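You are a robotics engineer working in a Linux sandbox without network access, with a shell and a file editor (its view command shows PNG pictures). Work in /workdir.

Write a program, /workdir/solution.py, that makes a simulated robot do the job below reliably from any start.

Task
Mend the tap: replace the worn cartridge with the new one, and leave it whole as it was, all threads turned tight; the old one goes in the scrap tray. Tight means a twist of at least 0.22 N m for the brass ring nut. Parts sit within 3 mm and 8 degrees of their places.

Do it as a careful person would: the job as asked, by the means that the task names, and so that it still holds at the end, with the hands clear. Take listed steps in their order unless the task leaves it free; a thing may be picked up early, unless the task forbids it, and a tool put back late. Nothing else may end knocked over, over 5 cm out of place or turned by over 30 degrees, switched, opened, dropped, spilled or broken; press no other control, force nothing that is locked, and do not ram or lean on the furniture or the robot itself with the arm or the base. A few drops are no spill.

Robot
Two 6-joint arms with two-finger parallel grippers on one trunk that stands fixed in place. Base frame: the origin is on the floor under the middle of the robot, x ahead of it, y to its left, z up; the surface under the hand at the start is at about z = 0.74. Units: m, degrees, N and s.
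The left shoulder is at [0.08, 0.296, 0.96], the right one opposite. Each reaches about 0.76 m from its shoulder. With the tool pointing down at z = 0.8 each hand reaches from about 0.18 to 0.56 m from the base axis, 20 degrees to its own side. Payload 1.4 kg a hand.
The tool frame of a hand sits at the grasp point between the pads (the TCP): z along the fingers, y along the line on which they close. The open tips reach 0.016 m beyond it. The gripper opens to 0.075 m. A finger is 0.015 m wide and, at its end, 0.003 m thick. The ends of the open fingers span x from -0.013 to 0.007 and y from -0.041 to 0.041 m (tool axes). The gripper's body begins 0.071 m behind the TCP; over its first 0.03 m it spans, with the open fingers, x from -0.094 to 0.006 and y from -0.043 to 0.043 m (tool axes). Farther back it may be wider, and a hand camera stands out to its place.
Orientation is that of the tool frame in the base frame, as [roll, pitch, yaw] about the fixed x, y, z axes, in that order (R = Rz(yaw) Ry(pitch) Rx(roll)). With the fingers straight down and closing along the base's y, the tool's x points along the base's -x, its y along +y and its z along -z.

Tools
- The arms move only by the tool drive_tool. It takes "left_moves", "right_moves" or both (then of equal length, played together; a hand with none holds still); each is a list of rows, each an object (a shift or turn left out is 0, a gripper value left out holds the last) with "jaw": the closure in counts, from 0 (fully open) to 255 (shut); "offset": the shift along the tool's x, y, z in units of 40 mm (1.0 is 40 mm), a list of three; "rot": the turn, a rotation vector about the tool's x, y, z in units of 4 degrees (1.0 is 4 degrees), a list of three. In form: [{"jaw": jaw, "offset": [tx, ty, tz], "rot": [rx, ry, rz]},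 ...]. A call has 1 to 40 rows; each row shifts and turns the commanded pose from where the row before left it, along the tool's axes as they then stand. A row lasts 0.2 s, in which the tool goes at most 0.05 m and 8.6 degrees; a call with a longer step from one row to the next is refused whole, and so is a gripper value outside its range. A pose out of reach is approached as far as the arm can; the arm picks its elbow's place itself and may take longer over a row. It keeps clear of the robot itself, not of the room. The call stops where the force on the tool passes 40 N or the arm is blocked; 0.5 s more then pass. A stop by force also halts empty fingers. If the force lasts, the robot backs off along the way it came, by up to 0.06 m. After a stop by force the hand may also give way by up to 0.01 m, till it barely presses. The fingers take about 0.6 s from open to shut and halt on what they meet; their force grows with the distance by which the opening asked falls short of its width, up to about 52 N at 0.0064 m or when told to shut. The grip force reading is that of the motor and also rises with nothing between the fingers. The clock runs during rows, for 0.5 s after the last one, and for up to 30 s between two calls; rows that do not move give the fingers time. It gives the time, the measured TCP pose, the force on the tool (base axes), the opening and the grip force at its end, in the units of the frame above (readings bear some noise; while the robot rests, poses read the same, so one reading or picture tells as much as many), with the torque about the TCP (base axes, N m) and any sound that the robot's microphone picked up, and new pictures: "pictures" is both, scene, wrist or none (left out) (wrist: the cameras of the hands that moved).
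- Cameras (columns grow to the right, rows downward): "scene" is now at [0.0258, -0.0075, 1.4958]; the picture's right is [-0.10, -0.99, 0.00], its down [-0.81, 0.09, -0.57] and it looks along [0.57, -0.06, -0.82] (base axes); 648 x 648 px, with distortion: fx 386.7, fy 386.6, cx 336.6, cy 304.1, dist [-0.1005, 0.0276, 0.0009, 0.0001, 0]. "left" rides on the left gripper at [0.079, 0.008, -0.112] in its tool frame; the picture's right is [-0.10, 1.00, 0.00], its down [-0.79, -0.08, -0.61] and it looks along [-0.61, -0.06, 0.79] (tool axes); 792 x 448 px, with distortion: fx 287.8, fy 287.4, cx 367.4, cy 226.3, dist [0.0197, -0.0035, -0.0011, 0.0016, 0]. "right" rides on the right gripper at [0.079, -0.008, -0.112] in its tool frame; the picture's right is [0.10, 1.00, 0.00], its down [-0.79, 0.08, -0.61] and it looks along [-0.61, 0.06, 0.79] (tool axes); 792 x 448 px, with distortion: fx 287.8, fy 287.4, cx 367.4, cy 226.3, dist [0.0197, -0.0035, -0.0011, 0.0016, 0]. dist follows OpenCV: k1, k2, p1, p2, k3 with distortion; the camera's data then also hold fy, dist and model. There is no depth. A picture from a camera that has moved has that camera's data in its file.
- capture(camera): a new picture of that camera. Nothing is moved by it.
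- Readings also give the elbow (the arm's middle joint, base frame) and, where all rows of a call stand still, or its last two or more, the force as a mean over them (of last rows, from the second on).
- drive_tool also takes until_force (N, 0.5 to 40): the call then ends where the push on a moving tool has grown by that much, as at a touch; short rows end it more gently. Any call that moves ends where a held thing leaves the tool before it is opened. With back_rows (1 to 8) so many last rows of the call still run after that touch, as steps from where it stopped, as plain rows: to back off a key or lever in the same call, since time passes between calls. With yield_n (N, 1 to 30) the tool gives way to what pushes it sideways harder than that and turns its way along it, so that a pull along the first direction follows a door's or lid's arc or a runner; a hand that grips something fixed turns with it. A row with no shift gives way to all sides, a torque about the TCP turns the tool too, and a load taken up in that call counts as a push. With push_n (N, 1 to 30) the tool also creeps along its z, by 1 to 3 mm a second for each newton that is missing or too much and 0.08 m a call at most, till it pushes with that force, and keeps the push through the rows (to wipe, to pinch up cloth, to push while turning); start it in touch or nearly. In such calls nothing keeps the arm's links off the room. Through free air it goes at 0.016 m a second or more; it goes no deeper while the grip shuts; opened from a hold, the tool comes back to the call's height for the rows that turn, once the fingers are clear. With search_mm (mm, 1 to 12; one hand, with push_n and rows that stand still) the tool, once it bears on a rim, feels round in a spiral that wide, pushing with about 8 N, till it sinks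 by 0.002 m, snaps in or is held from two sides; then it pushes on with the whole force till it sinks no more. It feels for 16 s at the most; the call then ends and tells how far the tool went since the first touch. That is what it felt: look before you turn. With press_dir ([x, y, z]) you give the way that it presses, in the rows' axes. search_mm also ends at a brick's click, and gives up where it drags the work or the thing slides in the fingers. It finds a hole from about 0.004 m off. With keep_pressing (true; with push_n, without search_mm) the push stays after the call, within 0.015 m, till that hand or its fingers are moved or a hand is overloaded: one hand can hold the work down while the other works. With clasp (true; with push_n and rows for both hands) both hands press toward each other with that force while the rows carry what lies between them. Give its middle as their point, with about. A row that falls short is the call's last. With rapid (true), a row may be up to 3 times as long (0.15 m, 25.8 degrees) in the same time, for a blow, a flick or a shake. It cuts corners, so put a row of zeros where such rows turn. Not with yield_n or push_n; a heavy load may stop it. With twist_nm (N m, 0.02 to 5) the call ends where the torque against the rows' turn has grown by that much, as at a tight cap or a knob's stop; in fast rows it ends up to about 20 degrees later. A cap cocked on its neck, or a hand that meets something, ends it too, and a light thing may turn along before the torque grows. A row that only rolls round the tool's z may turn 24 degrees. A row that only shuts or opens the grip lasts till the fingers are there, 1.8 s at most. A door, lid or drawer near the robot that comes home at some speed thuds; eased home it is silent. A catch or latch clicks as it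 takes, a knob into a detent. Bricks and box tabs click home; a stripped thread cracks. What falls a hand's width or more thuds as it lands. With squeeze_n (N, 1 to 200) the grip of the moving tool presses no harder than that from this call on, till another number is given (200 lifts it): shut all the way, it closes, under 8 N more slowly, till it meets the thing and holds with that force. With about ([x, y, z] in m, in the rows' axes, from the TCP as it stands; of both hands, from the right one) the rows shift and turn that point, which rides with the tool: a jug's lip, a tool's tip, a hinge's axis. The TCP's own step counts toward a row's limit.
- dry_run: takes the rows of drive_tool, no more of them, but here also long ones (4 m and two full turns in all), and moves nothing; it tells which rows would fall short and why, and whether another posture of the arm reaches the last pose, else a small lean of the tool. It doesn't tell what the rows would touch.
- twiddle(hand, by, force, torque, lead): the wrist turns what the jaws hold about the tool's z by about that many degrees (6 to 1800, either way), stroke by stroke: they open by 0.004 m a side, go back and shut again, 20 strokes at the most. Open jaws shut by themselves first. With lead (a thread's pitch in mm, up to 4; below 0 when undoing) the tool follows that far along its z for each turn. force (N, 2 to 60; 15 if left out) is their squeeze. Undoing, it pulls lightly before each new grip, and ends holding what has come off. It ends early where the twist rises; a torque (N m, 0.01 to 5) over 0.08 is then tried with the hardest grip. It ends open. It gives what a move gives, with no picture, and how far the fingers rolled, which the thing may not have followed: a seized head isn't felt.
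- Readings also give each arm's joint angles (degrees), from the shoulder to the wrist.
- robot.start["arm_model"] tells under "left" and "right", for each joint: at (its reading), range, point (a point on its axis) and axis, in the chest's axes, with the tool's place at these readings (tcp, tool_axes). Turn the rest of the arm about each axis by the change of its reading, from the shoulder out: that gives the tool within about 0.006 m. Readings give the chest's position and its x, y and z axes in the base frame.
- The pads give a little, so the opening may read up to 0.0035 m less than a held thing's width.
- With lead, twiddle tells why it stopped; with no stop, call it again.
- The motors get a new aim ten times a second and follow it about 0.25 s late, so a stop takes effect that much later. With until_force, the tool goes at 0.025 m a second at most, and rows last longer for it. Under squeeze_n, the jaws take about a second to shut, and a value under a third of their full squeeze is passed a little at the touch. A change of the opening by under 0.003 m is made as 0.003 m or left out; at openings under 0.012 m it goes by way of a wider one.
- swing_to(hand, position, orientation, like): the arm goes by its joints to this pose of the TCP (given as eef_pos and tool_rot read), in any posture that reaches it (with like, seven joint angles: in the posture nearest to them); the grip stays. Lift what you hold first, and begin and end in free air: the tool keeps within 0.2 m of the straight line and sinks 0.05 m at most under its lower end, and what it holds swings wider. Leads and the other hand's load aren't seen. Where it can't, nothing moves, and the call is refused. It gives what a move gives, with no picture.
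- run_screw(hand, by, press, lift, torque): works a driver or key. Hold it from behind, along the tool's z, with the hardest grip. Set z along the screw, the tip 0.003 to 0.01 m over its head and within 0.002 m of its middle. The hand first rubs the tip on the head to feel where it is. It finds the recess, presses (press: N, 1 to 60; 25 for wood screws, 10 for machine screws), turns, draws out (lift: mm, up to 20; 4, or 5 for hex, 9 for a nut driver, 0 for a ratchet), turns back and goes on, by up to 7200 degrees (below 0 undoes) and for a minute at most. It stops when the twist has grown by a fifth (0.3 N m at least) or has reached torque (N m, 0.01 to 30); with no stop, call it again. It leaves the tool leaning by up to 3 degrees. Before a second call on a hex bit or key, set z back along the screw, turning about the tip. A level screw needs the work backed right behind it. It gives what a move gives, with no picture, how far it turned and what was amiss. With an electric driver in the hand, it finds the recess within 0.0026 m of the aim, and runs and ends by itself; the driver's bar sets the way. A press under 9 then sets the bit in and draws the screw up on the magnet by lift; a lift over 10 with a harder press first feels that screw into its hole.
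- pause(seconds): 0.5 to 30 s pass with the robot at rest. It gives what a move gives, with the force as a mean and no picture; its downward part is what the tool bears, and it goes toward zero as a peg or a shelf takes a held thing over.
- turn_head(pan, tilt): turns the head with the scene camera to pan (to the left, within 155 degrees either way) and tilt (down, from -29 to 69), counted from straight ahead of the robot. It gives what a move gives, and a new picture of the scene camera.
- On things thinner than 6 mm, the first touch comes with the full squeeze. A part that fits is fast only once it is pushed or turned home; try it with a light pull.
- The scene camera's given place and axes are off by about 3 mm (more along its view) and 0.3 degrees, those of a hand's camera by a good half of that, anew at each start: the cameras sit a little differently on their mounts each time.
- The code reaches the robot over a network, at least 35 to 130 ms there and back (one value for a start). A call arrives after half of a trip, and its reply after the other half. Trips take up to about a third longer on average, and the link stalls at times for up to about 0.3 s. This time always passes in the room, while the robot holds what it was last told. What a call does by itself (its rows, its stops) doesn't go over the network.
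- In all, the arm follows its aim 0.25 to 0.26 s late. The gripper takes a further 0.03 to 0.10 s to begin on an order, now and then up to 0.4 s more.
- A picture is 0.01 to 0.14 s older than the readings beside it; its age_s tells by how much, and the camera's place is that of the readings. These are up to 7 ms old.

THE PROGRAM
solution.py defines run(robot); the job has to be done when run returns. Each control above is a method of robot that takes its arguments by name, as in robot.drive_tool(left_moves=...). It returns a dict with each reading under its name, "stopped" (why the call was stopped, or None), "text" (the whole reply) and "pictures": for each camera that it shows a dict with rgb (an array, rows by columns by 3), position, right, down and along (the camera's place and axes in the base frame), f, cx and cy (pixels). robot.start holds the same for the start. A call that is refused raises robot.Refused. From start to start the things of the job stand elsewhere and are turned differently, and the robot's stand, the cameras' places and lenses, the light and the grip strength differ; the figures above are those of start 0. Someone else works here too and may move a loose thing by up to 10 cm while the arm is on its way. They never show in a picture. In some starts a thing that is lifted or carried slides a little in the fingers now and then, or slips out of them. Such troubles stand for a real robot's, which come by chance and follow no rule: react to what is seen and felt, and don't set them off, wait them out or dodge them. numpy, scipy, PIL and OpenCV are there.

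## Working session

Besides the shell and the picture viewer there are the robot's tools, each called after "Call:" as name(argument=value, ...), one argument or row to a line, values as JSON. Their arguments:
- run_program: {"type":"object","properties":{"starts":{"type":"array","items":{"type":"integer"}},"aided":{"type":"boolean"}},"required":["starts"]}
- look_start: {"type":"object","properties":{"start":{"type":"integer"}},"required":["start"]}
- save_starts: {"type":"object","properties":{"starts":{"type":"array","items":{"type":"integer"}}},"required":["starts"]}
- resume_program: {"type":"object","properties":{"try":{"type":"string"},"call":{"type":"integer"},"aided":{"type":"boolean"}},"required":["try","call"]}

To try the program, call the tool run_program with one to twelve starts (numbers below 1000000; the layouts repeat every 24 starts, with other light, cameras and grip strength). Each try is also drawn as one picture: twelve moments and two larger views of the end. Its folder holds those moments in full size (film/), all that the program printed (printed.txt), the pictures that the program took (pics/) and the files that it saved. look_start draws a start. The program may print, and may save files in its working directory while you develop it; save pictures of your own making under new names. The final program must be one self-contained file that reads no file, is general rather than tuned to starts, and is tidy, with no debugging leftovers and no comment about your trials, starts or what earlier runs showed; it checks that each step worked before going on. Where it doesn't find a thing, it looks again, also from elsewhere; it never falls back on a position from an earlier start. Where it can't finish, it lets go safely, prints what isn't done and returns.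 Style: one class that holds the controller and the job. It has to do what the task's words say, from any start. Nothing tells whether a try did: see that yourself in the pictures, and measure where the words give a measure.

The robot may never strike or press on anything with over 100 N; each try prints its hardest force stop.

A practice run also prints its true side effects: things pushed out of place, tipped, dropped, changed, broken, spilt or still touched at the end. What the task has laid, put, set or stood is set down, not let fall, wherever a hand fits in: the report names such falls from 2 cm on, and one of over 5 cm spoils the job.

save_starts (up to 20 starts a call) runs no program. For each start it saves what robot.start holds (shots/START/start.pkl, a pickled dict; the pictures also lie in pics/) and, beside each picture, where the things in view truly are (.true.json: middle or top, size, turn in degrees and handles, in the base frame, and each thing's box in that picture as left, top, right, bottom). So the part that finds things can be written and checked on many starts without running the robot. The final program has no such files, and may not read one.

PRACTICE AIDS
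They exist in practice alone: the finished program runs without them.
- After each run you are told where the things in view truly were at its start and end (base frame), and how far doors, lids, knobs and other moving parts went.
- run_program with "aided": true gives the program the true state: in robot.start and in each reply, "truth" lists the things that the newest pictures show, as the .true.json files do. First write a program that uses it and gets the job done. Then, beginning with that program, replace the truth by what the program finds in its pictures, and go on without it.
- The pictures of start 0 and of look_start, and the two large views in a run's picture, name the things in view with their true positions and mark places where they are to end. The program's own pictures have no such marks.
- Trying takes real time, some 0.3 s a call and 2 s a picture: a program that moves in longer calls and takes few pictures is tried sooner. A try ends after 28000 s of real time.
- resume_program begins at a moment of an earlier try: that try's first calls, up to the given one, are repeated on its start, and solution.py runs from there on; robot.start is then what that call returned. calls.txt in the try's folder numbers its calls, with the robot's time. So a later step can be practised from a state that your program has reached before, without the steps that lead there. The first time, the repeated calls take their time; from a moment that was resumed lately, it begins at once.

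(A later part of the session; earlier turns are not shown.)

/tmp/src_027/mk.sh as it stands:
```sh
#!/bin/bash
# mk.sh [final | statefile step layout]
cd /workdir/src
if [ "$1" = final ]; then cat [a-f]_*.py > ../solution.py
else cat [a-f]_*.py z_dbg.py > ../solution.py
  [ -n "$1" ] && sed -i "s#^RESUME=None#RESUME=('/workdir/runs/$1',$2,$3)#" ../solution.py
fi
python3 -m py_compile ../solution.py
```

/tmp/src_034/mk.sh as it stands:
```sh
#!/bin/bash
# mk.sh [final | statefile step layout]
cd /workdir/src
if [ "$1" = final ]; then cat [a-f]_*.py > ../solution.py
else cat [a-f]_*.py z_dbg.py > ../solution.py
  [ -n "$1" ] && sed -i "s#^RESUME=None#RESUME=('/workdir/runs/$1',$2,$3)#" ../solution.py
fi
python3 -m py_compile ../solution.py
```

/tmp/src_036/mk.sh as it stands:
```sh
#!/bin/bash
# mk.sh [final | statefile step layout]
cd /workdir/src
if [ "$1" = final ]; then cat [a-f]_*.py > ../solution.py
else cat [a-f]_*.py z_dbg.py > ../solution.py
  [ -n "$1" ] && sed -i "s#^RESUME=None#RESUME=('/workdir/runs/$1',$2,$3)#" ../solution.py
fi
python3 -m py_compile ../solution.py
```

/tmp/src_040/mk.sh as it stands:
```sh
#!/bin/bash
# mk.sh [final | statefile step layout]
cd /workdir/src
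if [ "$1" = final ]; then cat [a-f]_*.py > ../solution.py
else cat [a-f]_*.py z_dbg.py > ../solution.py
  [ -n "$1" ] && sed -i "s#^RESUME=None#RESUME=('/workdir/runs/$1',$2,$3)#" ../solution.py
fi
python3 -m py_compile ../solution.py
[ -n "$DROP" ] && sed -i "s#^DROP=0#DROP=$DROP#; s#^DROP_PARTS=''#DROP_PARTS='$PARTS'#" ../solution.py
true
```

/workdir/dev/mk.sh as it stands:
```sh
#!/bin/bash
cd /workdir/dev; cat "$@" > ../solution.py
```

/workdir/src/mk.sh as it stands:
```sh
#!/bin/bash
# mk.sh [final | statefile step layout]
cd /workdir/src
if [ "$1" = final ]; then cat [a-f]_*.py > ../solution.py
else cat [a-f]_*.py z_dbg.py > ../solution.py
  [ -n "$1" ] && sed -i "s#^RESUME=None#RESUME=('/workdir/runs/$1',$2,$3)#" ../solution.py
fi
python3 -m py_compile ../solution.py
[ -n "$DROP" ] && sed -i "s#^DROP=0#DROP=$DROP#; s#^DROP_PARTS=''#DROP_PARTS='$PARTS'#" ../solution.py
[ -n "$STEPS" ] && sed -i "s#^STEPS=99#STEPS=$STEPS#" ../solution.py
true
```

```bash
cd /workdir; ls runs/042_start84/*.pkl runs/042_start89/*.pkl runs/042_start86/*.pkl runs/042_start93/*.pkl runs/039_start66/*.pkl; STEPS=1 src/mk.sh 042_start84/state_24.pkl 0 12,1; grep -n "^RESUME\|^STEPS" solution.py; cat src/lg; cat src/pv
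```

```text
runs/039_start66/looks.pkl
runs/039_start66/state_165.pkl
runs/039_start66/state_187.pkl
runs/039_start66/state_202.pkl
runs/039_start66/state_217.pkl
runs/039_start66/state_220.pkl
runs/039_start66/state_240.pkl
runs/039_start66/state_243.pkl
runs/039_start66/state_261.pkl
runs/039_start66/state_264.pkl
runs/039_start66/state_284.pkl
runs/039_start66/state_343.pkl
runs/039_start66/state_404.pkl
runs/039_start66/state_47.pkl
runs/039_start66/state_487.pkl
runs/039_start66/state_542.pkl
runs/039_start66/state_70.pkl
runs/039_start66/state_9.pkl
runs/039_start66/state_98.pkl
runs/042_start84/looks.pkl
runs/042_start84/state_1010.pkl
runs/042_start84/state_122.pkl
runs/042_start84/state_1268.pkl
runs/042_start84/state_1280.pkl
runs/042_start84/state_149.pkl
runs/042_start84/state_1527.pkl
runs/042_start84/state_1543.pkl
runs/042_start84/state_192.pkl
runs/042_start84/state_235.pkl
runs/042_start84/state_24.pkl
runs/042_start84/state_249.pkl
runs/042_start84/state_253.pkl
runs/042_start84/state_28.pkl
runs/042_start84/state_335.pkl
runs/042_start84/state_390.pkl
runs/042_start84/state_440.pkl
runs/042_start84/state_443.pkl
runs/042_start84/state_60.pkl
runs/042_start84/state_726.pkl
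runs/042_start84/state_744.pkl
runs/042_start84/state_9.pkl
runs/042_start84/state_997.pkl
runs/042_start86/looks.pkl
runs/042_start86/state_141.pkl
runs/042_start86/state_159.pkl
runs/042_start86/state_196.pkl
runs/042_start86/state_213.pkl
runs/042_start86/state_219.pkl
runs/042_start86/state_22.pkl
runs/042_start86/state_258.pkl
runs/042_start86/state_266.pkl
runs/042_start86/state_270.pkl
runs/042_start86/state_38.pkl
runs/042_start86/state_396.pkl
runs/042_start86/state_440.pkl
runs/042_start86/state_443.pkl
runs/042_start86/state_446.pkl
runs/042_start86/state_448.pkl
runs/042_start86/state_450.pkl
runs/042_start86/state_452.pkl
runs/042_start86/state_75.pkl
runs/042_start86/state_9.pkl
runs/042_start89/looks.pkl
runs/042_start89/state_1171.pkl
runs/042_start89/state_1183.pkl
runs/042_start89/state_148.pkl
runs/042_start89/state_168.pkl
runs/042_start89/state_207.pkl
runs/042_start89/state_290.pkl
runs/042_start89/state_293.pkl
runs/042_start89/state_379.pkl
runs/042_start89/state_38.pkl
runs/042_start89/state_41.pkl
runs/042_start89/state_460.pkl
runs/042_start89/state_549.pkl
runs/042_start89/state_649.pkl
runs/042_start89/state_661.pkl
runs/042_start89/state_73.pkl
runs/042_start89/state_9.pkl
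runs/042_start89/state_919.pkl
runs/042_start89/state_934.pkl
runs/042_start89/state_939.pkl
runs/042_start89/state_942.pkl
runs/042_start89/state_953.pkl
runs/042_start89/state_957.pkl
runs/042_start93/looks.pkl
runs/042_start93/state_26.pkl
runs/042_start93/state_41.pkl
runs/042_start93/state_62.pkl
runs/042_start93/state_79.pkl
runs/042_start93/state_9.pkl
runs/042_start93/state_95.pkl
1803:RESUME=('/workdir/runs/042_start84/state_24.pkl',0,12,1)
1804:STEPS=1
#!/bin/bash
# lg run [from-pattern] [n] 
sed 's/ lead\[.*//; s/ off \[.*//' /workdir/runs/$1/log.txt | sed -n "/${2:-.}/,\$p" | grep -Ev "${4:-^NOTHING}" | cut -c1-175 | head -${3:-1000}
#!/usr/bin/env python3
# pv scale cols run:pic ...   (pic index as in log, or fNN for film)
import sys,glob,os,cv2,numpy as np
sc=float(sys.argv[1]); cols=int(sys.argv[2]); ims=[]
for s in sys.argv[3:]:
    d,ks=s.split(':'); d=glob.glob('/workdir/runs/'+d)[0]
    files=sorted((f for f in glob.glob(d+'/pics/*.png') if not os.path.basename(f).startswith('000')),key=lambda f:int(os.path.basename(f).split('_')[0]))
    for k in ks.split(','):
        f=sorted(glob.glob(d+'/film/*.png'))[int(k[1:])] if k[0]=='f' else files[int(k)-1]
        im=cv2.imread(f)
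        if 'left' in os.path.basename(f) or 'right' in os.path.basename(f): im=im[::-1,::-1].copy()
        im=cv2.resize(im,None,fx=sc,fy=sc,interpolation=cv2.INTER_AREA if sc<1 else cv2.INTER_CUBIC)
        cv2.putText(im,os.path.basename(d)+':'+k,(3,12),0,0.42,(0,255,255),1); ims.append(im)
h=max(i.shape[0] for i in ims); w=max(i.shape[1] for i in ims)
S=np.zeros((h*((len(ims)+cols-1)//cols),w*cols,3),np.uint8)
for k,i in enumerate(ims): S[k//cols*h:k//cols*h+i.shape[0],k%cols*w:k%cols*w+i.shape[1]]=i
cv2.imwrite('/tmp/m.png',S)
```

Call:
resume_program(
  try="042_start84",
  call=24,
  aided=true,
)

```text
start 84: the program ran to its end; ended at 143 s after 74 calls; force stops 0; side effects: none; picture: runs/043_start84/film.png
truly, at the start (base frame, m): new cartridge middle [0.488, 0.003, 0.773], turned -64.0 degrees; chrome dome middle [0.49, 0.3, 0.832], turned -90.0 degrees; tap lever middle [0.49, 0.268, 0.871], turned -90.0 degrees; scrap tray top [0.534, -0.126, 0.744], turned 87.0 degrees; 60 mm tile wedge middle [0.305, -0.31, 0.746], turned -99.0 degrees; scrap tray middle [0.534, -0.126, 0.755], turned 87.0 degrees
truly, at the end (base frame, m): new cartridge middle [0.488, 0.003, 0.773], turned -64.0 degrees; chrome dome middle [0.49, 0.3, 0.832], turned -90.0 degrees; tap lever middle [0.391, 0.428, 0.757], turned -71.0 degrees; worn cartridge middle [0.489, 0.3, 0.838], turned -90.0 degrees; scrap tray top [0.534, -0.126, 0.744], turned 87.0 degrees; 60 mm tile wedge middle [0.305, -0.31, 0.746], turned -99.0 degrees
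#98 The tap is mended.
```

```bash
cd /workdir; src/lg 043_start84
```

```text
> recover() #24 t0
  rise(left,0.168) #26 t46.8 l p[-105.9 161. 166.5] h30 tl5.1,0.1 w58.3 F[-1.1 0.1 -3.3] Tz0.02
  rise(right,0.168) #27 t47.7 r p[-455. -871.1 262.4] h-95 tl10.0,0.3 w75.0 F[0.8 0.4 -0.8] Tz0.02
  > retrieve(lever) #27 t47.7
    > find(left,lever) #27 t47.7
      sight_thing(lever,0.13,left) pic 1 True [(6, 0.11), (26, 0.93), (9, 0.16), (3, 0.05), (27, 0.93), (11, 0.18), (4, 0.07), (8, 0.25), (12, 0.24), (13, 0.25), (6, 0.11), (6
    > stand_up(lever) #28 t47.7
      > pick(left,lever) #28 t47.7
        travel(left,0.065) #29 t54.2 l p[-146.1 123. 100.7] h-90 tl4.9,0.7 w65.1 F[2.3 1.9 -0.5] Tz0.00
        > find(left,lever) #29 t54.2
          sight_tap(left) pic 2 True [(80, 0.96)] x [0.1 2.4 0.9 0.1 -0.1 0.1] p [-146.8 120.8 100.1]
          sight_thing(lever,0.13,left) pic 2 True [(37, 0.52), (39, 0.54), (8, 0.12), (5, 0.24), (49, 0.72), (49, 0.72), (22, 0.32), (8, 0.44), (17, 0.29), (15, 0.25), (4, 0.1
        travel(left,0.065) #31 t60.1 l p[-150.8 121. 93.9] h-10 tl4.5,-0.2 w65.1 F[-2.9 -1.8 0.6] Tz-0.03
        > find(left,lever) #31 t60.1
          sight_tap(left) pic 3 True [(44, 0.79)] x [-1.1 2.8 -0.6 0.4 0. 0.1] p [-149.7 119.7 94.]
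          sight_thing(lever,0.13,left) pic 3 True [(54, 0.63), (54, 0.63), (10, 0.17), (77, 0.84), (77, 0.84), (11, 0.17), (5, 0.62), (31, 0.38), (29, 0.35), (16, 0.41), (5, 0
        travel(left,0.065) #33 t66.0 l p[-146.3 123.8 99.8] h60 tl5.8,-0.1 w65.1 F[2.8 1.4 -0.9] Tz-0.04
        > find(left,lever) #33 t66.0
          sight_tap(left) pic 4 True [(72, 0.87)] x [-0.3 1.2 -0.3 0.3 0.1 -0.1] p [-145.9 123.2 99.6]
          sight_thing(lever,0.13,left) pic 4 True [(41, 0.52), (41, 0.52), (15, 0.19), (64, 0.74), (63, 0.73), (12, 0.15), (27, 0.34), (26, 0.33), (15, 0.26), (19, 0.28), (16,
        settle(left,0.0025) True #35 t70.0 l p[-150.4 120.7 52.8] h60 tl4.6,0.3 w65.1 F[-1.1 0. 1.2] Tz0.02
        sight_thing(lever,0,left) pic 5 True [(80, 0.71)] [-149.9 119.2 0.] -158 LYING1 ERR [-1.8 -1.5 10.] yaw -1.1 tilt 0.0/174
        settle(left,0.0015) True #37 t71.4 l p[-149.4 119. 21.3] h60 tl4.9,-0.1 w65.1 F[1.8 1.9 0.7] Tz0.00
        sight_thing(lever,0,left) pic 6 True [(91, 0.68)] [-150. 120.7 0.] -158 LYING1 ERR [-1.9 0. 10.] yaw -1.2 tilt 0.0/174
        settle(left) True #41 t74.2 l p[-149.7 121.6 22.9] h60 tl5.1,-0.0 w65.1 F[2.5 1.5 -2.1] Tz-0.02
        grasp(left,lever) #42 t75.6 l p[-149.8 121.6 23.2] h60 tl5.1,-0.0 w40.9 F[2. 1.7 0.8] Tz0.03
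        rise(left,0.0976) #43 t77.3 l p[-148.4 122.3 96.] h60 tl5.1,-0.0 w40.9 F[-0.4 -0.7 -2.8] Tz0.02
        sight_held(left) pic 7 True [(89, 0.72), (90, 0.73)] hold [2.8 0.7 23.1] x [-0.6 0.4 0. 0.3 -0.5 1.2] ERR [-1.4 1.2 11.6] yaw -1.0 tilt 0.6/173
      > park(left,left,0) #44 t77.3
         carry zmax 99 room 62
        travel(left) #45 t83.0 l p[-112.9 157. 94.6] h-90 tl5.0,-0.1 w40.9 F[-2.6 -0.5 -0.7] Tz0.05
        sight_held(left) pic 8 True [(66, 0.55), (68, 0.57)] hold [2. 2.1 24.2] x [2. -0.9 -1. -0.5 0.3 2.] ERR [1.2 -0.7 9.3] yaw 0.5 tilt 0.6/173
        is_bare(left) True #46 t83.0 l p[-113.4 156.5 94.6] h-90 tl5.1,-0.1 w40.9 F[-2.6 -0.5 -0.7] Tz0.05
        > set_down(left,53.9) #46 t83.0
          settle(left,0.002) True #48 t85.4 l p[-111.6 158.9 35.5] h-90 tl4.2,0.3 w40.9 F[0. 0.5 0.4] Tz-0.01
           follow #49 t86.3 l p[-113.7 157.7 30.7] h-90 tl4.9,-0.2 w40.9 F[-1.2 -1.2 -0.4] Tz0.02
           follow #50 t87.2 l p[-110.9 162.5 27.9] h-90 tl4.4,0.8 w40.9 F[-1. -2. 1.1] Tz0.00
           follow #51 t88.0 l p[-111.8 160.5 25.4] h-90 tl4.6,0.3 w40.9 F[-1.7 0.8 0.5] Tz-0.01
           follow #52 t88.9 l p[-111.8 159.8 22.8] h-90 tl4.6,0.3 w40.9 F[1.3 0.6 1.1] Tz0.05
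           follow #53 t89.7 l p[-111.9 160. 22.7] h-90 tl4.5,0.3 w40.9 F[0. 0. 3.3] Tz0.05
           follow #54 t90.6 l p[-111.9 159.7 22.6] h-90 tl4.6,0.3 w40.9 F[-3. -1.3 4.9] Tz-0.06
           follow #55 t91.4 l p[-112. 160. 22.3] h-90 tl4.5,0.3 w40.9 F[-2.2 -0.9 6.9] Tz-0.05
          sink(left) False #55 t91.4 l p[-112. 160. 22.3] h-90 tl4.5,0.3 w40.9 F[-2.2 -0.9 6.9] Tz-0.05
          release(left,table) #57 t93.3 l p[-111.8 160. 22.8] h-90 tl4.5,0.4 w65.1 F[0.9 0.5 -0.5] Tz0.05
          rise(left,0.0993) #58 t95.0 l p[-110. 160.7 102.1] h-90 tl4.2,1.1 w65.1 F[0. -0.3 -2.] Tz0.04
      > pick(left,lever) #58 t95.0
        travel(left,0.065) #59 t100.5 l p[-109.8 157. 100.1] h50 tl40.5,-0.4 w65.1 F[0.5 1. 2.] Tz-0.05
        > find(left,lever) #59 t100.5
          sight_tap(left) pic 9 True [(33, 0.6)] x [-0.8 2. -2.1 0.3 0.5 0.1] p [-108.8 156.4 100.2]
          sight_thing(lever,0.13,left) pic 9 True [(31, 0.46), (31, 0.46), (53, 0.84), (35, 0.57), (6, 0.11), (9, 0.21), (9, 0.21), (11, 0.31), (10, 0.26), (7, 0.18), (9, 0.23
        settle(left,0.0025) True #62 t105.4 l p[-115.5 154.5 50.7] h50 tl40.0,-0.0 w65.1 F[-3.4 -0.3 0.4] Tz0.01
        sight_thing(lever,0,left) pic 10 True [(40, 0.87)] [-115.4 156.3 0.] 53 LYING1 ERR [-4.3 -2.4 10.] yaw -0.6 tilt 0.0/174
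        settle(left,0.0015) True #65 t107.4 l p[-118.2 153.6 20.7] h50 tl39.9,0.0 w65.1 F[1.7 -0.8 0.3] Tz0.08
        sight_thing(lever,0,left) pic 11 True [(29, 0.63)] [-113.3 159.1 0.] 55 LYING1 ERR [-2.2 0.4 10.] yaw 1.0 tilt 0.0/174
        settle(left) True #68 t109.2 l p[-115.5 156.6 21.2] h50 tl40.1,-0.2 w65.1 F[-4. -0.6 2.6] Tz-0.07
        grasp(left,lever) #69 t111.0 l p[-115.3 156. 20.8] h50 tl40.1,-0.2 w41.2 F[-0.8 0. 1.2] Tz-0.01
        rise(left,0.0966) #70 t112.6 l p[-119.1 152.4 95.8] h50 tl39.2,0.2 w41.2 F[0.8 1. -3.7] Tz0.01
        sight_held(left) pic 12 True [(18, 0.46), (18, 0.47)] hold [13.1 0.4 16.6] x [-2.2 -2.1 -0.2 0.7 -0.7 0.1] ERR [-2.8 -2.4 10.] yaw 1.1 tilt 0.5/175
       carry zmax 156 room 18
      travel(left) #72 t117.6 l p[-85.6 121.1 119.1] h120 tl-62.8,-0.7 w41.2 F[-1.8 -5.7 0.6] Tz0.01
      sight_held(left) pic 13 False [(1, 0.03), (1, 0.03)] hold [13.1 0.4 16.6] x [-0.4 1.2 -0.5 0.3 -0.5 -0.3] ERR [7.7 -28.9 93.8] yaw 1.9 tilt 101.9/82
      is_bare(left) True #73 t117.6 l p[-85.7 121.5 118.8] h119 tl-62.7,-0.5 w41.2 F[-1.8 -5.7 0.6] Tz0.01
      settle(left,0.002) True #74 t118.8 l p[-86.8 119.8 88.1] h120 tl-63.8,-0.5 w41.2 F[-0.7 -3.8 1.8] Tz0.01
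       follow #76 t121.1 l p[-89.9 129.8 88.4] h121 tl-58.9,0.1 w41.5 F[2.7 2.3 -1.2] Tz-0.04
       follow #77 t122.9 l p[-93.6 142.1 84.8] h121 tl-52.2,-0.8 w41.5 F[2.2 3. -0.6] Tz0.05
       follow #78 t124.1 l p[-102.9 147.5 66.6] h120 tl-44.0,0.1 w41.2 F[0.8 1.9 -1.] Tz-0.02
       follow #79 t125.2 l p[-105.2 151.7 60.9] h120 tl-39.1,0.3 w41.2 F[1.2 3.7 -2.5] Tz-0.02
       follow #80 t126.2 l p[-107.8 158. 51.4] h120 tl-32.9,-0.1 w41.2 F[1.8 4.4 -4.3] Tz-0.01
       follow #81 t127.2 l p[-108.5 161.7 42.5] h121 tl-26.7,-0.3 w41.2 F[0. 0.5 -0.1] Tz-0.07
       follow #82 t128.5 l p[-110.9 164.6 31.9] h120 tl-20.6,0.2 w41.2 F[0.1 1. -0.8] Tz0.00
       follow #83 t129.3 l p[-109.8 163.2 30.9] h120 tl-20.7,-0.3 w41.2 F[-0.5 1.2 1.] Tz-0.02
       follow #84 t130.1 l p[-111.1 161. 28.2] h120 tl-21.1,-0.1 w41.2 F[-0.2 -0.4 0.8] Tz0.01
       follow #85 t131.0 l p[-111.6 163.6 26.2] h120 tl-21.1,-0.1 w41.2 F[-3.8 -3.3 0.5] Tz0.00
       follow #86 t131.9 l p[-109.2 165. 25.1] h120 tl-21.0,-0.6 w41.2 F[-1.4 -0.5 0.9] Tz-0.08
       follow #87 t132.8 l p[-111. 162.4 21.4] h120 tl-21.1,0.2 w41.2 F[-1.8 -0.8 1.3] Tz0.06
       follow #88 t133.6 l p[-111.5 162.1 20.] h120 tl-21.1,0.3 w41.2 F[-2.3 -1.7 2.2] Tz0.04
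       follow #89 t134.4 l p[-110.9 162.8 19.2] h120 tl-21.0,-0.0 w41.2 F[-0.1 0.2 2.7] Tz0.00
       follow #90 t135.3 l p[-111. 162.6 17.9] h120 tl-21.0,-0.1 w41.2 F[-0.1 0. 2.1] Tz-0.01
       follow #91 t136.1 l p[-110.8 162.7 16.8] h120 tl-21.0,-0.2 w41.2 F[-2. -0.8 5.6] Tz-0.06
       follow #92 t136.9 l p[-111. 162.8 16.7] h120 tl-21.0,-0.2 w41.2 F[-1.6 -0.6 7.4] Tz-0.04
       follow #93 t137.8 l p[-111. 162.8 16.5] h120 tl-21.3,-0.2 w41.2 F[-1.5 -0.9 8.] Tz-0.05
      sink(left) False #93 t137.8 l p[-111. 162.8 16.5] h120 tl-21.3,-0.2 w41.2 F[-1.5 -0.9 8.] Tz-0.05
      release(left,lost) #95 t139.7 l p[-110.7 162.5 17.4] h120 tl-21.5,-0.0 w65.1 F[-0.8 -1.1 1.2] Tz0.01
      rise(left,0.168) #97 t142.8 l p[-117.2 175.7 168.] h120 tl-21.6,-0.1 w65.1 F[-0.9 -2. -2.7] Tz0.09
      > find(left,lever) #97 t142.8
        sight_thing(lever,0.13,left) pic 14 True [(57, 0.98), (57, 0.98), (23, 0.38), (25, 0.45), (57, 0.93), (57, 0.93), (20, 0.32), (31, 0.52), (20, 0.38), (21, 0.4), (10, 0
> take_off(lever) #98 t142.8
PRINT The tap is mended.
```

View /workdir/runs/043_start84/film.png

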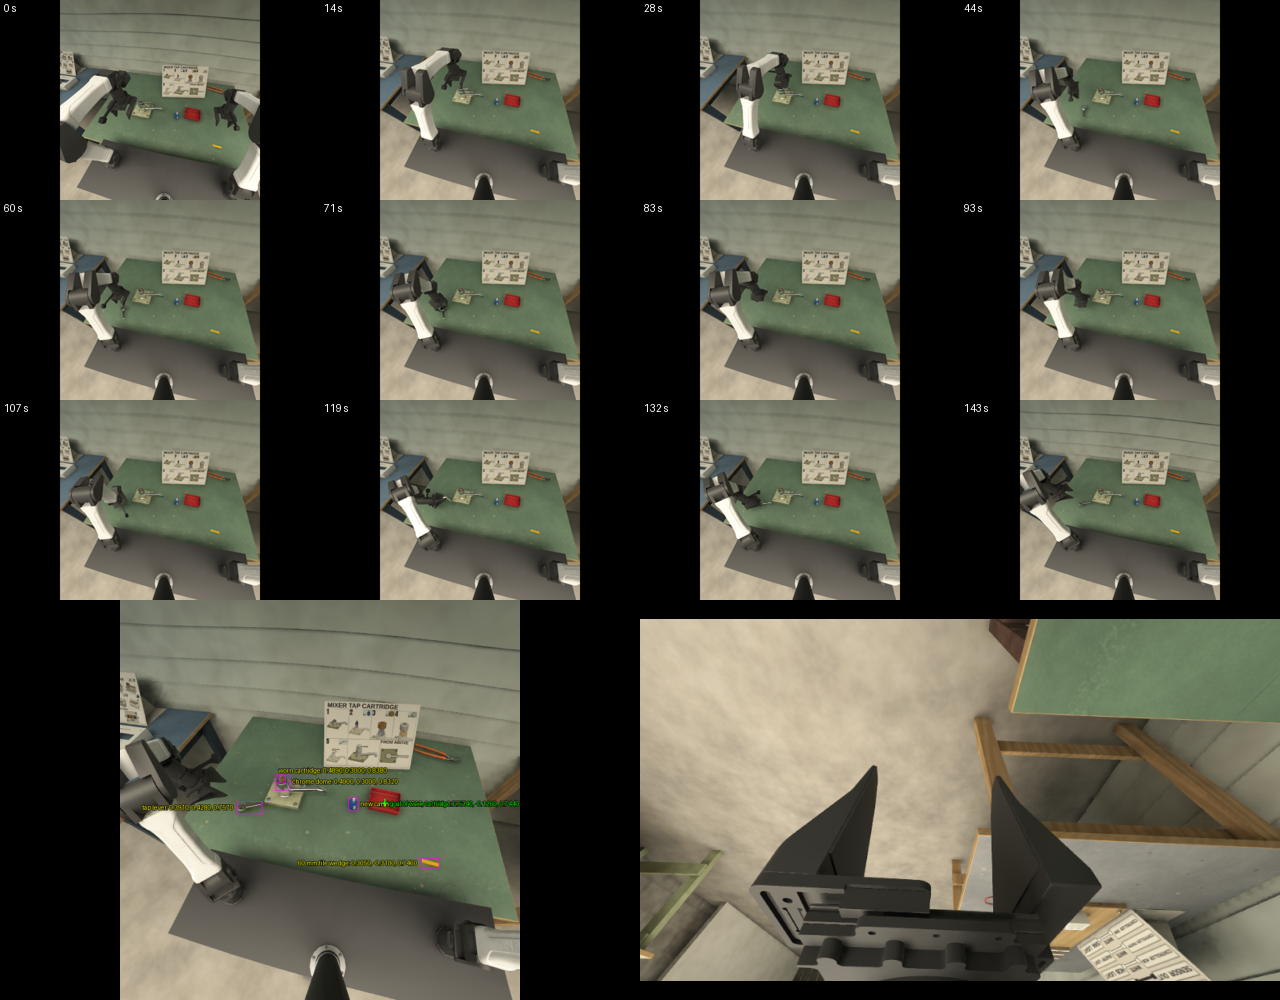

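```bash
cd /workdir; grep sight_thing runs/043_start84/log.txt | sed 's/\[(.*)\]//' | head -20; STEPS=1 src/mk.sh 042_start89/state_38.pkl 0 17,1
```

```text
      sight_thing(lever,0.13,left) pic 1 True  [-149.2 123.5 0.] -129 LYING1 ERR [-1.1 2.8 10.] yaw 27.7 tilt 0.0/174
          sight_thing(lever,0.13,left) pic 2 True  [-148.8 120.4 0.] -154 LYING1 ERR [-0.8 -0.3 10.] yaw 2.6 tilt 0.0/174
          sight_thing(lever,0.13,left) pic 3 True  [-148.7 120.5 0.] -155 LYING1 ERR [-0.6 -0.2 10.] yaw 1.6 tilt 0.0/174
          sight_thing(lever,0.13,left) pic 4 True  [-149.1 120. 0.] -157 LYING1 ERR [-1.1 -0.7 10.] yaw -0.2 tilt 0.0/174
        sight_thing(lever,0,left) pic 5 True  [-149.9 119.2 0.] -158 LYING1 ERR [-1.8 -1.5 10.] yaw -1.1 tilt 0.0/174
        sight_thing(lever,0,left) pic 6 True  [-150. 120.7 0.] -158 LYING1 ERR [-1.9 0. 10.] yaw -1.2 tilt 0.0/174
          sight_thing(lever,0.13,left) pic 9 True  [-113.7 157.2 0.] 54 LYING1 ERR [-2.6 -1.5 10.] yaw -0.3 tilt 0.0/174
        sight_thing(lever,0,left) pic 10 True  [-115.4 156.3 0.] 53 LYING1 ERR [-4.3 -2.4 10.] yaw -0.6 tilt 0.0/174
        sight_thing(lever,0,left) pic 11 True  [-113.3 159.1 0.] 55 LYING1 ERR [-2.2 0.4 10.] yaw 1.0 tilt 0.0/174
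        sight_thing(lever,0.13,left) pic 14 True  [-108.3 159.7 0.] -71 ERR [1.3 0.9 0.] yaw 0.1 tilt 0.0/0
```

Call:
resume_program(
  try="042_start89",
  call=38,
  aided=true,
)

```text
start 89: the program ran to its end; ended at 98 s after 39 calls; force stops 0; side effects: none; picture: runs/044_start89/film.png
truly, at the start (base frame, m): new cartridge middle [0.459, 0.117, 0.773], turned 130.0 degrees; chrome dome middle [0.49, 0.25, 0.832], turned -90.0 degrees; tap lever middle [0.49, 0.218, 0.871], turned -90.0 degrees; scrap tray top [0.577, -0.311, 0.744], turned -61.0 degrees; 60 mm tile wedge middle [0.305, -0.36, 0.746], turned -99.0 degrees; scrap tray middle [0.577, -0.311, 0.755], turned -61.0 degrees
truly, at the end (base frame, m): new cartridge middle [0.459, 0.117, 0.773], turned 130.0 degrees; chrome dome middle [0.49, 0.25, 0.832], turned -90.0 degrees; tap lever middle [0.414, 0.399, 0.757], turned -59.0 degrees; worn cartridge middle [0.489, 0.25, 0.838], turned -90.0 degrees; scrap tray top [0.577, -0.311, 0.744], turned -61.0 degrees; 60 mm tile wedge middle [0.305, -0.36, 0.746], turned -99.0 degrees
#77 The tap is mended.
```

```bash
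cd /workdir; STEPS=1 src/mk.sh 042_start86/state_22.pkl 0 14,1; sed -i 's/| cut -c1-175/| sed "s#\\[(.*), (.*), (.*)\\]#[..]#" | cut -c1-175/' src/lg; src/lg 044_start89 . 100 "follow"
```

```text
> recover() #38 t0
  rise(left,0.168) #39 t54.8 l p[-63.6 169.5 209.7] h11 tl21.0,1.9 w58.3 F[0.5 0. 0.5] Tz0.01
  rise(right,0.168) #40 t55.6 r p[-459.5 -821.6 263.1] h-95 tl10.4,0.1 w74.9 F[0.1 -0.5 0.1] Tz0.00
  > retrieve(lever) #40 t55.6
    > find(left,lever) #40 t55.6
      sight_thing(lever,0.13,left) pic 1 True [..] [45.6 172.9 0.] 16 LYING1 ERR [-6.3 1.4 10.] yaw -0.7 tilt 0.0/174
    > stand_up(lever) #41 t55.6
      > pick(left,lever) #41 t55.6
        travel(left,0.065) #42 t59.6 l p[43.4 172.6 97.] h20 tl39.9,-0.2 w65.5 F[-0.7 0.1 1.9] Tz-0.04
        > find(left,lever) #42 t59.6
          sight_tap(left) pic 2 True [(25, 0.81)] x [-3.3 2.6 -3.3 0.5 0.6 0.1] p [46.2 170.8 98.9]
          sight_thing(lever,0.13,left) pic 2 True [..] [48.9 169.3 0.] 11 LYING1 ERR [-3. -2.2 10.] yaw -5.9 tilt 0.0/174
        settle(left,0.0025) True #44 t63.3 l p[43.8 168.7 49.6] h20 tl39.9,-0.1 w65.5 F[-1.5 0.1 2.5] Tz-0.06
        sight_thing(lever,0,left) pic 3 True [(38, 0.84)] [46.5 169.5 0.] 18 LYING1 ERR [-5.4 -2. 10.] yaw 1.4 tilt 0.0/174
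        settle(left,0.0015) True #47 t65.3 l p[42.1 167.7 20.2] h20 tl40.0,0.2 w65.5 F[-0.2 -0.9 0.] Tz-0.01
        sight_thing(lever,0,left) pic 4 True [(34, 0.76)] [51.3 171.5 0.] 17 LYING1 ERR [-0.6 0. 10.] yaw -0.0 tilt 0.0/174
        settle(left) True #50 t67.0 l p[47.1 170.5 20.9] h20 tl40.0,0.0 w65.5 F[0.5 0.2 0.] Tz0.00
        grasp(left,lever) #51 t68.7 l p[47. 170.7 20.7] h20 tl40.0,0.1 w41.0 F[-2.3 -0.6 0.1] Tz-0.02
        rise(left,0.0966) #52 t70.3 l p[40. 169.4 90.] h20 tl38.5,0.3 w41.0 F[0.6 0.8 -2.5] Tz0.06
        sight_held(left) pic 5 True [(25, 0.66), (25, 0.66)] hold [10.5 -0.2 18.5] x [-0.4 -0.3 -0.3 0.2 -0.2 -0.1] ERR [-0.2 -1.4 9.5] yaw 0.9 tilt 1.3/176
       carry zmax 140 room 18
      travel(left) #54 t75.5 l p[-76.6 132.2 119.6] h109 tl-63.3,-0.8 w40.7 F[-1.4 -2.8 -0.2] Tz-0.08
      sight_held(left) pic 6 False [(0, 0.0), (0, 0.0)] hold [10.5 -0.2 18.5] x [-0. 0. 0. 0. -0. 0.] ERR [26.3 -10.1 90.7] yaw -38.8 tilt 103.0/84
      is_bare(left) True #55 t75.5 l p[-76.3 132.3 119.7] h110 tl-63.2,-0.8 w40.7 F[-1.4 -2.8 -0.2] Tz-0.08
      settle(left,0.002) True #56 t76.7 l p[-79.3 132.4 86.3] h110 tl-64.4,-0.0 w40.7 F[-2. -4.4 1.3] Tz0.00
      sink(left) True #72 t92.8 l p[-94.3 179.1 14.2] h110 tl-21.5,-0.3 w41.0 F[0.4 1.9 2.5] Tz-0.02
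      release(left,lost) #74 t94.6 l p[-94.7 178.7 14.4] h111 tl-21.6,0.1 w65.2 F[-1.9 -0.7 0.1] Tz-0.02
      rise(left,0.168) #76 t97.8 l p[-100.9 193.9 169.5] h111 tl-21.9,-0.1 w65.2 F[-0.8 -0.8 -2.6] Tz0.01
      > find(left,lever) #76 t97.8
        sight_thing(lever,0.13,left) pic 7 True [..] [-92.9 178.5 0.] -59 ERR [-0.1 1.6 0.] yaw 0.3 tilt 0.0/0
> take_off(lever) #77 t97.8
PRINT The tap is mended.
```

Call:
resume_program(
  try="042_start86",
  call=22,
  aided=true,
)

```text
start 86: the program ran to its end; ended at 76 s after 32 calls; force stops 0; side effects: none; picture: runs/045_start86/film.png
truly, at the start (base frame, m): new cartridge middle [0.542, -0.054, 0.773], turned 64.0 degrees; chrome dome middle [0.49, 0.2, 0.832], turned -90.0 degrees; tap lever middle [0.49, 0.167, 0.871], turned -90.0 degrees; scrap tray top [0.603, -0.209, 0.744], turned -4.0 degrees; 60 mm tile wedge middle [0.305, -0.41, 0.746], turned -99.0 degrees
truly, at the end (base frame, m): new cartridge middle [0.542, -0.054, 0.773], turned 64.0 degrees; chrome dome middle [0.49, 0.2, 0.832], turned -90.0 degrees; tap lever middle [0.44, 0.385, 0.757], turned -5.0 degrees; worn cartridge middle [0.489, 0.2, 0.838], turned -90.0 degrees; scrap tray top [0.603, -0.209, 0.744], turned -4.0 degrees; 60 mm tile wedge middle [0.305, -0.41, 0.746], turned -99.0 degrees
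#54 The tap is mended.
```

```bash
cd /workdir; STEPS=1 src/mk.sh 042_start93/state_26.pkl 0 21,1; src/lg 045_start86 . 100
```

```text
> recover() #22 t0
  rise(left,0.168) #24 t46.3 l p[-77.2 174.7 166.8] h10 tl5.1,0.1 w58.0 F[-0.4 -0.7 -2.1] Tz-0.02
  rise(right,0.168) #25 t47.1 r p[-455. -764. 264.1] h-95 tl10.5,0.2 w75.0 F[-0.3 -0.4 -0.8] Tz-0.01
  > retrieve(lever) #25 t47.1
    > find(left,lever) #25 t47.1
      sight_thing(lever,0.13,left) pic 1 True [..] [-30.2 218.4 0.] 21 LYING2 ERR [0.3 3.5 13.] yaw 0.9 tilt 0.0/90
    > stand_up(lever) #26 t47.1
      > pick(left,lever) #26 t47.1
        travel(left,0.049) #27 t50.4 l p[-29.4 219. 114.2] h20 tl5.1,0.1 w49.0 F[-4.5 -2.3 -0.5] Tz-0.03
        > find(left,lever) #27 t50.4
          sight_thing(lever,0.13,left) pic 2 True [..] [-29.9 218.4 0.] 21 LYING2 ERR [0.7 3.5 13.] yaw 0.6 tilt 0.0/90
        settle(left,0.0025) True #29 t53.5 l p[-27.4 219.5 66.3] h20 tl5.2,-0.1 w49.0 F[0.3 -1.7 0.4] Tz-0.03
        sight_thing(lever,0,left) pic 3 True [(31, 0.61)] [-30.3 217.7 0.] 21 LYING2 ERR [0.2 2.9 13.] yaw 0.9 tilt 0.0/90
        settle(left,0.0015) True #31 t54.6 l p[-30.1 218.8 39.5] h20 tl4.8,-0.0 w49.0 F[1.6 0.8 1.3] Tz-0.02
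        sight_thing(lever,0,left) pic 4 True [(33, 0.65)] [-31.5 216.9 0.] 21 LYING2 ERR [-1. 2. 13.] yaw 1.4 tilt 0.0/90
        settle(left) True #33 t55.6 l p[-30.8 217. 38.2] h20 tl5.0,-0.1 w49.0 F[6.2 2.1 -2.2] Tz-0.01
        grasp(left,lever) #34 t57.0 l p[-30.8 216.6 38.1] h20 tl5.2,-0.1 w23.2 F[3.8 0.9 -0.5] Tz-0.03
        rise(left,0.114) #35 t58.6 l p[-34. 215.3 110.] h20 tl4.6,0.0 w23.2 F[-1.9 0.7 -3.5] Tz-0.02
        sight_held(left) pic 5 True [(18, 0.45), (18, 0.45)] hold [2.8 1.1 37.7] x [0.8 1.4 0.3 -0.1 0.1 0.1] ERR [-0.9 5.2 14.3] yaw 0.4 tilt 0.7/92
       carry zmax 100 room 43
      travel(left) #37 t61.3 l p[-79.9 184.2 78.5] h29 tl3.6,-48.9 w23.2 F[2.9 1.8 -2.6] Tz0.02
      sight_held(left) pic 6 True [(18, 0.45), (18, 0.45)] hold [1.7 1. 38.6] x [1.9 1.4 -1.1 0.1 -0.2 -0.7] ERR [6.9 -10. 16.7] yaw 5.3 tilt 48.8/43
      is_bare(left) True #38 t61.3 l p[-80.2 184.7 78.9] h29 tl3.5,-48.8 w23.2 F[2.9 1.8 -2.6] Tz0.02
      settle(left,0.002) False #41 t64.3 l p[-80.8 181.7 45.1] h29 tl3.5,-50.2 w23.2 F[1.9 1.7 -3.4] Tz0.01
       follow #43 t66.3 l p[-79.6 182.8 44.] h29 tl3.9,-50.1 w24.0 F[1.1 1.3 -2.] Tz-0.04
       follow #44 t67.1 l p[-82.9 179.8 40.7] h30 tl2.7,-50.0 w24.0 F[-0.8 1.1 -0.6] Tz0.03
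       follow #45 t67.9 l p[-84.3 179.2 36.7] h31 tl2.4,-50.0 w24.0 F[-0.5 -1.4 0.4] Tz0.02
       follow #46 t68.7 l p[-82.7 179.9 33.3] h30 tl2.8,-50.0 w24.0 F[0. 0. 0.2] Tz-0.07
       follow #47 t69.5 l p[-82.6 179.7 32.8] h30 tl2.7,-50.2 w24.0 F[-3.1 -2.7 3.] Tz-0.03
       follow #48 t70.4 l p[-82.8 180.1 32.5] h31 tl2.3,-50.8 w24.0 F[-1.9 -1.4 3.7] Tz0.01
       follow #49 t71.2 l p[-82.2 180.4 32.2] h31 tl2.5,-50.7 w24.0 F[-1.9 2.8 4.3] Tz0.00
      sink(left) False #49 t71.2 l p[-82.2 180.4 32.2] h31 tl2.5,-50.7 w24.0 F[-1.9 2.8 4.3] Tz0.00
      release(left,lost) #51 t73.0 l p[-82.2 180.1 32.9] h31 tl2.5,-50.9 w49.0 F[-1. -0.9 0.4] Tz0.03
      rise(left,0.168) #53 t76.0 l p[-100.2 205.5 168.4] h30 tl3.2,-50.8 w49.0 F[0.9 0.5 -2.5] Tz0.01
      > find(left,lever) #53 t76.0
        sight_thing(lever,0.13,left) pic 7 True [..] [-80.5 188.1 0.] -6 ERR [1.8 0.2 0.] yaw -1.1 tilt 0.0/0
> take_off(lever) #54 t76.0
PRINT The tap is mended.
```

Call:
resume_program(
  try="042_start93",
  call=26,
  aided=true,
)

```text
start 93: the program ran to its end; ended at 114 s after 36 calls; force stops 0; side effects: none; picture: runs/046_start93/film.png
truly, at the start (base frame, m): new cartridge middle [0.487, 0.017, 0.773], turned -98.0 degrees; chrome dome middle [0.49, 0.25, 0.832], turned -90.0 degrees; tap lever middle [0.49, 0.218, 0.871], turned -90.0 degrees; scrap tray top [0.396, -0.169, 0.744], turned -13.0 degrees; 60 mm tile wedge middle [0.305, -0.36, 0.746], turned -99.0 degrees; scrap tray middle [0.396, -0.169, 0.755], turned -13.0 degrees
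truly, at the end (base frame, m): new cartridge middle [0.487, 0.017, 0.773], turned -98.0 degrees; chrome dome middle [0.49, 0.25, 0.832], turned -90.0 degrees; tap lever middle [0.679, 0.027, 0.752], turned -99.0 degrees; worn cartridge middle [0.489, 0.25, 0.838], turned -90.0 degrees; scrap tray top [0.396, -0.169, 0.744], turned -13.0 degrees; leaflet middle [0.864, 0.121, 0.873], turned -82.0 degrees; scrap tray middle [0.396, -0.169, 0.755], turned -13.0 degrees; 60 mm tile wedge middle [0.305, -0.36, 0.746], turned -99.0 degrees
#44 Setback while recovering: no grip suits the lever
#49 Setback while recovering: no grip suits the lever
#53 Setback while recovering: no grip suits the lever
#56 Setback while recovering: no grip suits the lever
#59 Setback while recovering: no grip suits the lever
#62 Setback while recovering: no grip suits the lever
#62 The tap is mended.
```

```bash
cd /workdir; STEPS=1 src/mk.sh 039_start66/state_217.pkl 5 18,1; grep -n "^> \|PRINT\|INJECT" runs/039_start66/log.txt | head -40
```

```text
6:> calibrate(left,3) #3 t8.9
13:> take_off(lever) #9 t21.2
43:> take_off(dome) #47 t60.3
59:  INJECT dome 3 8 [2.7 -1.5 105.2]
60:PRINT Setback while taking the dome off: the dome slipped out of the fingers
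61:> recover() #70 t82.0
91:> take_off(dome) #98 t114.6
92:> take_off(ring nut) #98 t114.6
146:      INJECT ring nut 0 5 [-215.6 234.3 2.8]
150:> take_off(worn cartridge) #165 t241.0
168:> scrap(worn cartridge) #187 t260.6
182:> put_on(new cartridge) #202 t277.4
196:    INJECT new cartridge 18 25 [46.9 -315.6 74.2]
198:PRINT Setback while fitting the new cartridge: the new cartridge slipped out of the fingers
199:> recover() #217 t300.4
205:> put_on(new cartridge) #220 t302.4
220:PRINT Setback while fitting the new cartridge: the fingers missed the new cartridge
221:> recover() #240 t323.2
224:> put_on(new cartridge) #243 t326.9
251:PRINT Setback while fitting the new cartridge: the new cartridge is no longer where it was
252:> recover() #261 t365.6
255:> put_on(new cartridge) #264 t368.6
291:PRINT Setback while fitting the new cartridge: the new cartridge is nowhere to be seen
292:> recover() #284 t416.1
346:> put_on(new cartridge) #343 t487.1
400:> put_on(ring nut) #404 t549.9
474:> put_on(dome) #487 t705.0
516:> put_on(lever) #542 t758.0
560:PRINT The tap is mended.
```

Call:
resume_program(
  try="039_start66",
  call=217,
  aided=true,
)

```text
start 66: the program ran to its end; ended at 338 s after 31 calls; force stops 0; side effects: none; picture: runs/047_start66/film.png
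truly, at the start (base frame, m): new cartridge middle [0.539, 0.038, 0.773], turned 75.0 degrees; chrome dome middle [0.49, 0.35, 0.832], turned -90.0 degrees; tap lever middle [0.49, 0.318, 0.871], turned -90.0 degrees; scrap tray top [0.378, -0.091, 0.744], turned -92.0 degrees; 60 mm tile wedge middle [0.305, -0.26, 0.746], turned -99.0 degrees; scrap tray middle [0.378, -0.091, 0.755], turned -92.0 degrees
truly, at the end (base frame, m): new cartridge middle [0.655, 0.317, 0.757], turned 90.0 degrees; brass ring nut middle [0.274, 0.582, 0.753], turned -85.0 degrees; chrome dome middle [0.385, 0.178, 0.757], turned 178.0 degrees; tap lever middle [0.377, 0.507, 0.757], turned 30.0 degrees; worn cartridge middle [0.378, -0.092, 0.777], turned -80.0 degrees; scrap tray top [0.378, -0.091, 0.744], turned -92.0 degrees
#220 Setback while recovering: no grip suits the new cartridge
#225 Setback while fitting the new cartridge: the new cartridge is another way up than it seemed
#229 Setback while fitting the new cartridge: no grip suits the new cartridge
#233 Setback while fitting the new cartridge: no grip suits the new cartridge
#236 Setback while fitting the new cartridge: no grip suits the new cartridge
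#239 Setback while fitting the new cartridge: no grip suits the new cartridge
#244 Setback while fitting the new cartridge: no grip suits the new cartridge
#248 Not done: fitting the new cartridge
```

```bash
cd /workdir; src/lg 047_start66 . 60; src/pv 0.8 2 047_start66:1,2,3,4
```

```text
> recover() #217 t0
  rise(left,0.168) #218 t301.6 l p[12.6 -56. 232.6] h-7 tl9.9,-0.7 w58.1 F[-4.9 -1. -3.7] Tz-0.01
  rise(right,0.168) #219 t302.4 r p[-462.3 -920. 263.] h-96 tl10.2,0.3 w75.0 F[-0.5 -0.4 -0.2] Tz-0.01
  > retrieve(new cartridge) #219 t302.4
    > find(left,new cartridge) #219 t302.4
      sight_thing(new cartridge,0.13,left) pic 1 True [..] [157.6 -35.4 0.] 1 LYING1 ERR [-6.4 -2.4 9.] yaw 0.5 tilt 0.0/90
    > stand_up(new cartridge) #220 t302.4
      > pick(left,new cartridge) #220 t302.4
      > pick(left,new cartridge) #220 t302.4
      > pick(left,new cartridge) #220 t302.4
      > pick(left,new cartridge) #220 t302.4
      > pick(left,new cartridge) #220 t302.4
PRINT Setback while recovering: no grip suits the new cartridge
> recover() #220 t302.4
  rise(left,0.168) #221 t304.0 l p[13.1 -55.9 233.1] h-7 tl10.1,-0.7 w58.1 F[-3.1 -0.3 -3.] Tz0.03
  rise(right,0.168) #222 t304.7 r p[-462.3 -920. 263.] h-96 tl10.2,0.3 w75.0 F[0. -0.1 -0.4] Tz0.00
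  > retrieve(new cartridge) #222 t304.7
    > find(left,new cartridge) #222 t304.7
      sight_thing(new cartridge,0.13,left) pic 2 True [..] [152.4 -35.3 0.] 1 ERR [-11.6 -2.3 9.] yaw 0.5 tilt 0.0/90
> put_on(new cartridge) #223 t304.7
  > pick(left,new cartridge) #223 t304.7
    travel(left,0.058) #224 t308.3 l p[149.3 -37.7 116.9] h51 tl34.5,-0.1 w58.1 F[-7.8 1.5 -0.1] Tz-0.06
    > find(left,new cartridge) #224 t308.3
      sight_tap(left) pic 3 False [(16, 0.76)] x [3.1 -3.5 -1.8 -0.5 -0.6 -0.1] p [149.1 -37.7 117.2]
      sight_thing(new cartridge,0.13,left) pic 3 True [..] [159.3 -37.6 0.] 2 LYING1 ERR [-4.7 -4.6 9.] yaw 2.4 tilt 0.0/90
PRINT Setback while fitting the new cartridge: the new cartridge is another way up than it seemed
> recover() #225 t308.3
  rise(left,0.168) #227 t311.1 l p[152.2 -37.1 166.] h51 tl36.9,-2.9 w58.1 F[0.8 0.4 -1.1] Tz0.03
  rise(right,0.168) #228 t311.9 r p[-462.3 -920. 263.] h-96 tl10.2,0.3 w75.0 F[0. 0.2 0.2] Tz0.04
  > retrieve(new cartridge) #228 t311.9
    > find(left,new cartridge) #228 t311.9
      sight_thing(new cartridge,0.13,left) pic 4 True [..] [161.2 -37. 0.] 1 LYING1 ERR [-2.8 -4. 9.] yaw 1.2 tilt 0.0/90
    > stand_up(new cartridge) #229 t311.9
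      > pick(left,new cartridge) #229 t311.9
      > pick(left,new cartridge) #229 t311.9
      > pick(left,new cartridge) #229 t311.9
      > pick(left,new cartridge) #229 t311.9
      > pick(left,new cartridge) #229 t311.9
PRINT Setback while fitting the new cartridge: no grip suits the new cartridge
> recover() #229 t311.9
  rise(left,0.168) #231 t314.3 l p[156.5 -37.6 180.2] h51 tl37.9,-4.5 w58.1 F[-7.9 1.6 -2.4] Tz0.01
  rise(right,0.168) #232 t315.1 r p[-462.3 -920. 263.] h-96 tl10.2,0.3 w75.0 F[-0.1 -0.8 0.] Tz-0.02
  > retrieve(new cartridge) #232 t315.1
    > find(left,new cartridge) #232 t315.1
      sight_thing(new cartridge,0.13,left) pic 5 True [..] [161.4 -37.2 0.] 0 LYING1 ERR [-2.6 -4.2 9.] yaw 0.0 tilt 0.0/90
    > stand_up(new cartridge) #233 t315.1
      > pick(left,new cartridge) #233 t315.1
      > pick(left,new cartridge) #233 t315.1
      > pick(left,new cartridge) #233 t315.1
      > pick(left,new cartridge) #233 t315.1
      > pick(left,new cartridge) #233 t315.1
PRINT Setback while fitting the new cartridge: no grip suits the new cartridge
> recover() #233 t315.1
  rise(left,0.168) #234 t316.7 l p[156.2 -37.9 175.6] h51 tl37.7,-4.3 w58.1 F[1.6 0.3 0.6] Tz0.03
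  rise(right,0.168) #235 t317.5 r p[-462.3 -920. 263.] h-96 tl10.2,0.3 w75.0 F[-0.9 -0.7 0.1] Tz0.01
  > retrieve(new cartridge) #235 t317.5
    > find(left,new cartridge) #235 t317.5
      sight_thing(new cartridge,0.13,left) pic 6 True [..] [161.9 -37.1 0.] 0 LYING1 ERR [-2.1 -4.1 9.] yaw 0.1 tilt 0.0/90
    > stand_up(new cartridge) #236 t317.5
      > pick(left,new cartridge) #236 t317.5
```

View /tmp/m.png

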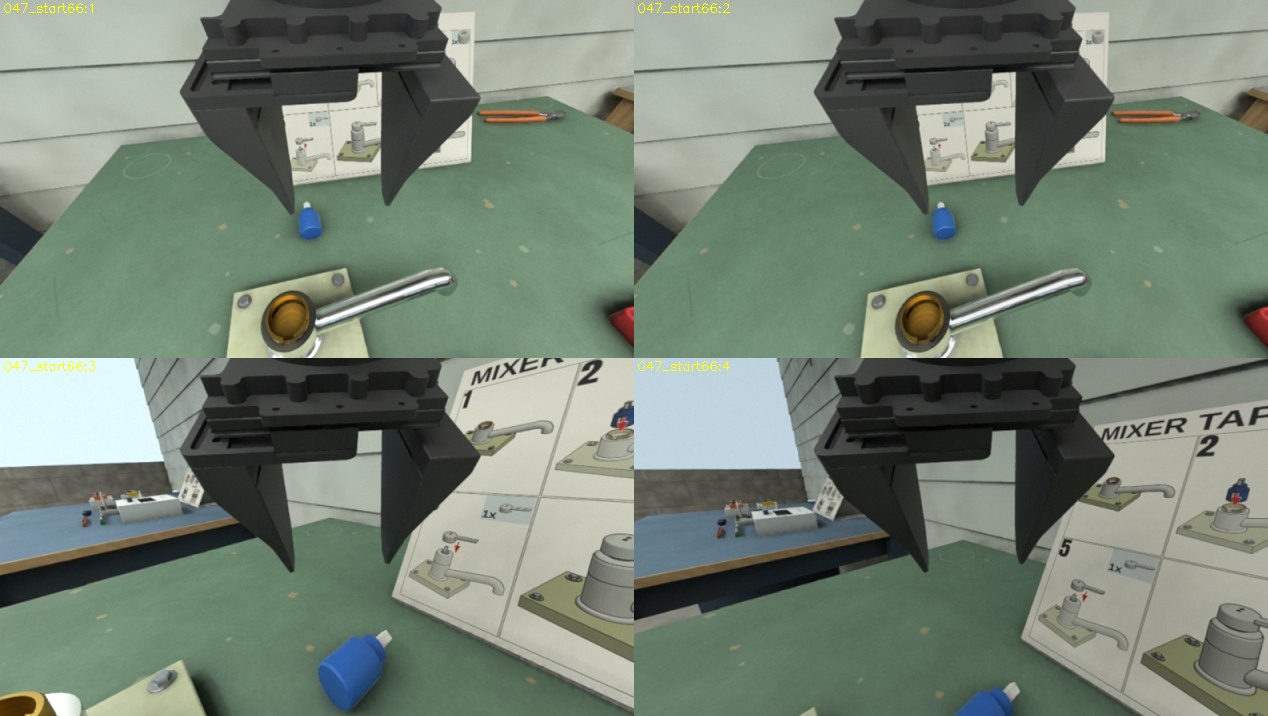

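```bash
cd /workdir; src/mk.sh; grep -n "^RESUME\|^STEPS\|^DROP" solution.py
```

```text
1700:DROP=0
1701:DROP_PARTS=''
1803:RESUME=None
1804:STEPS=99
```

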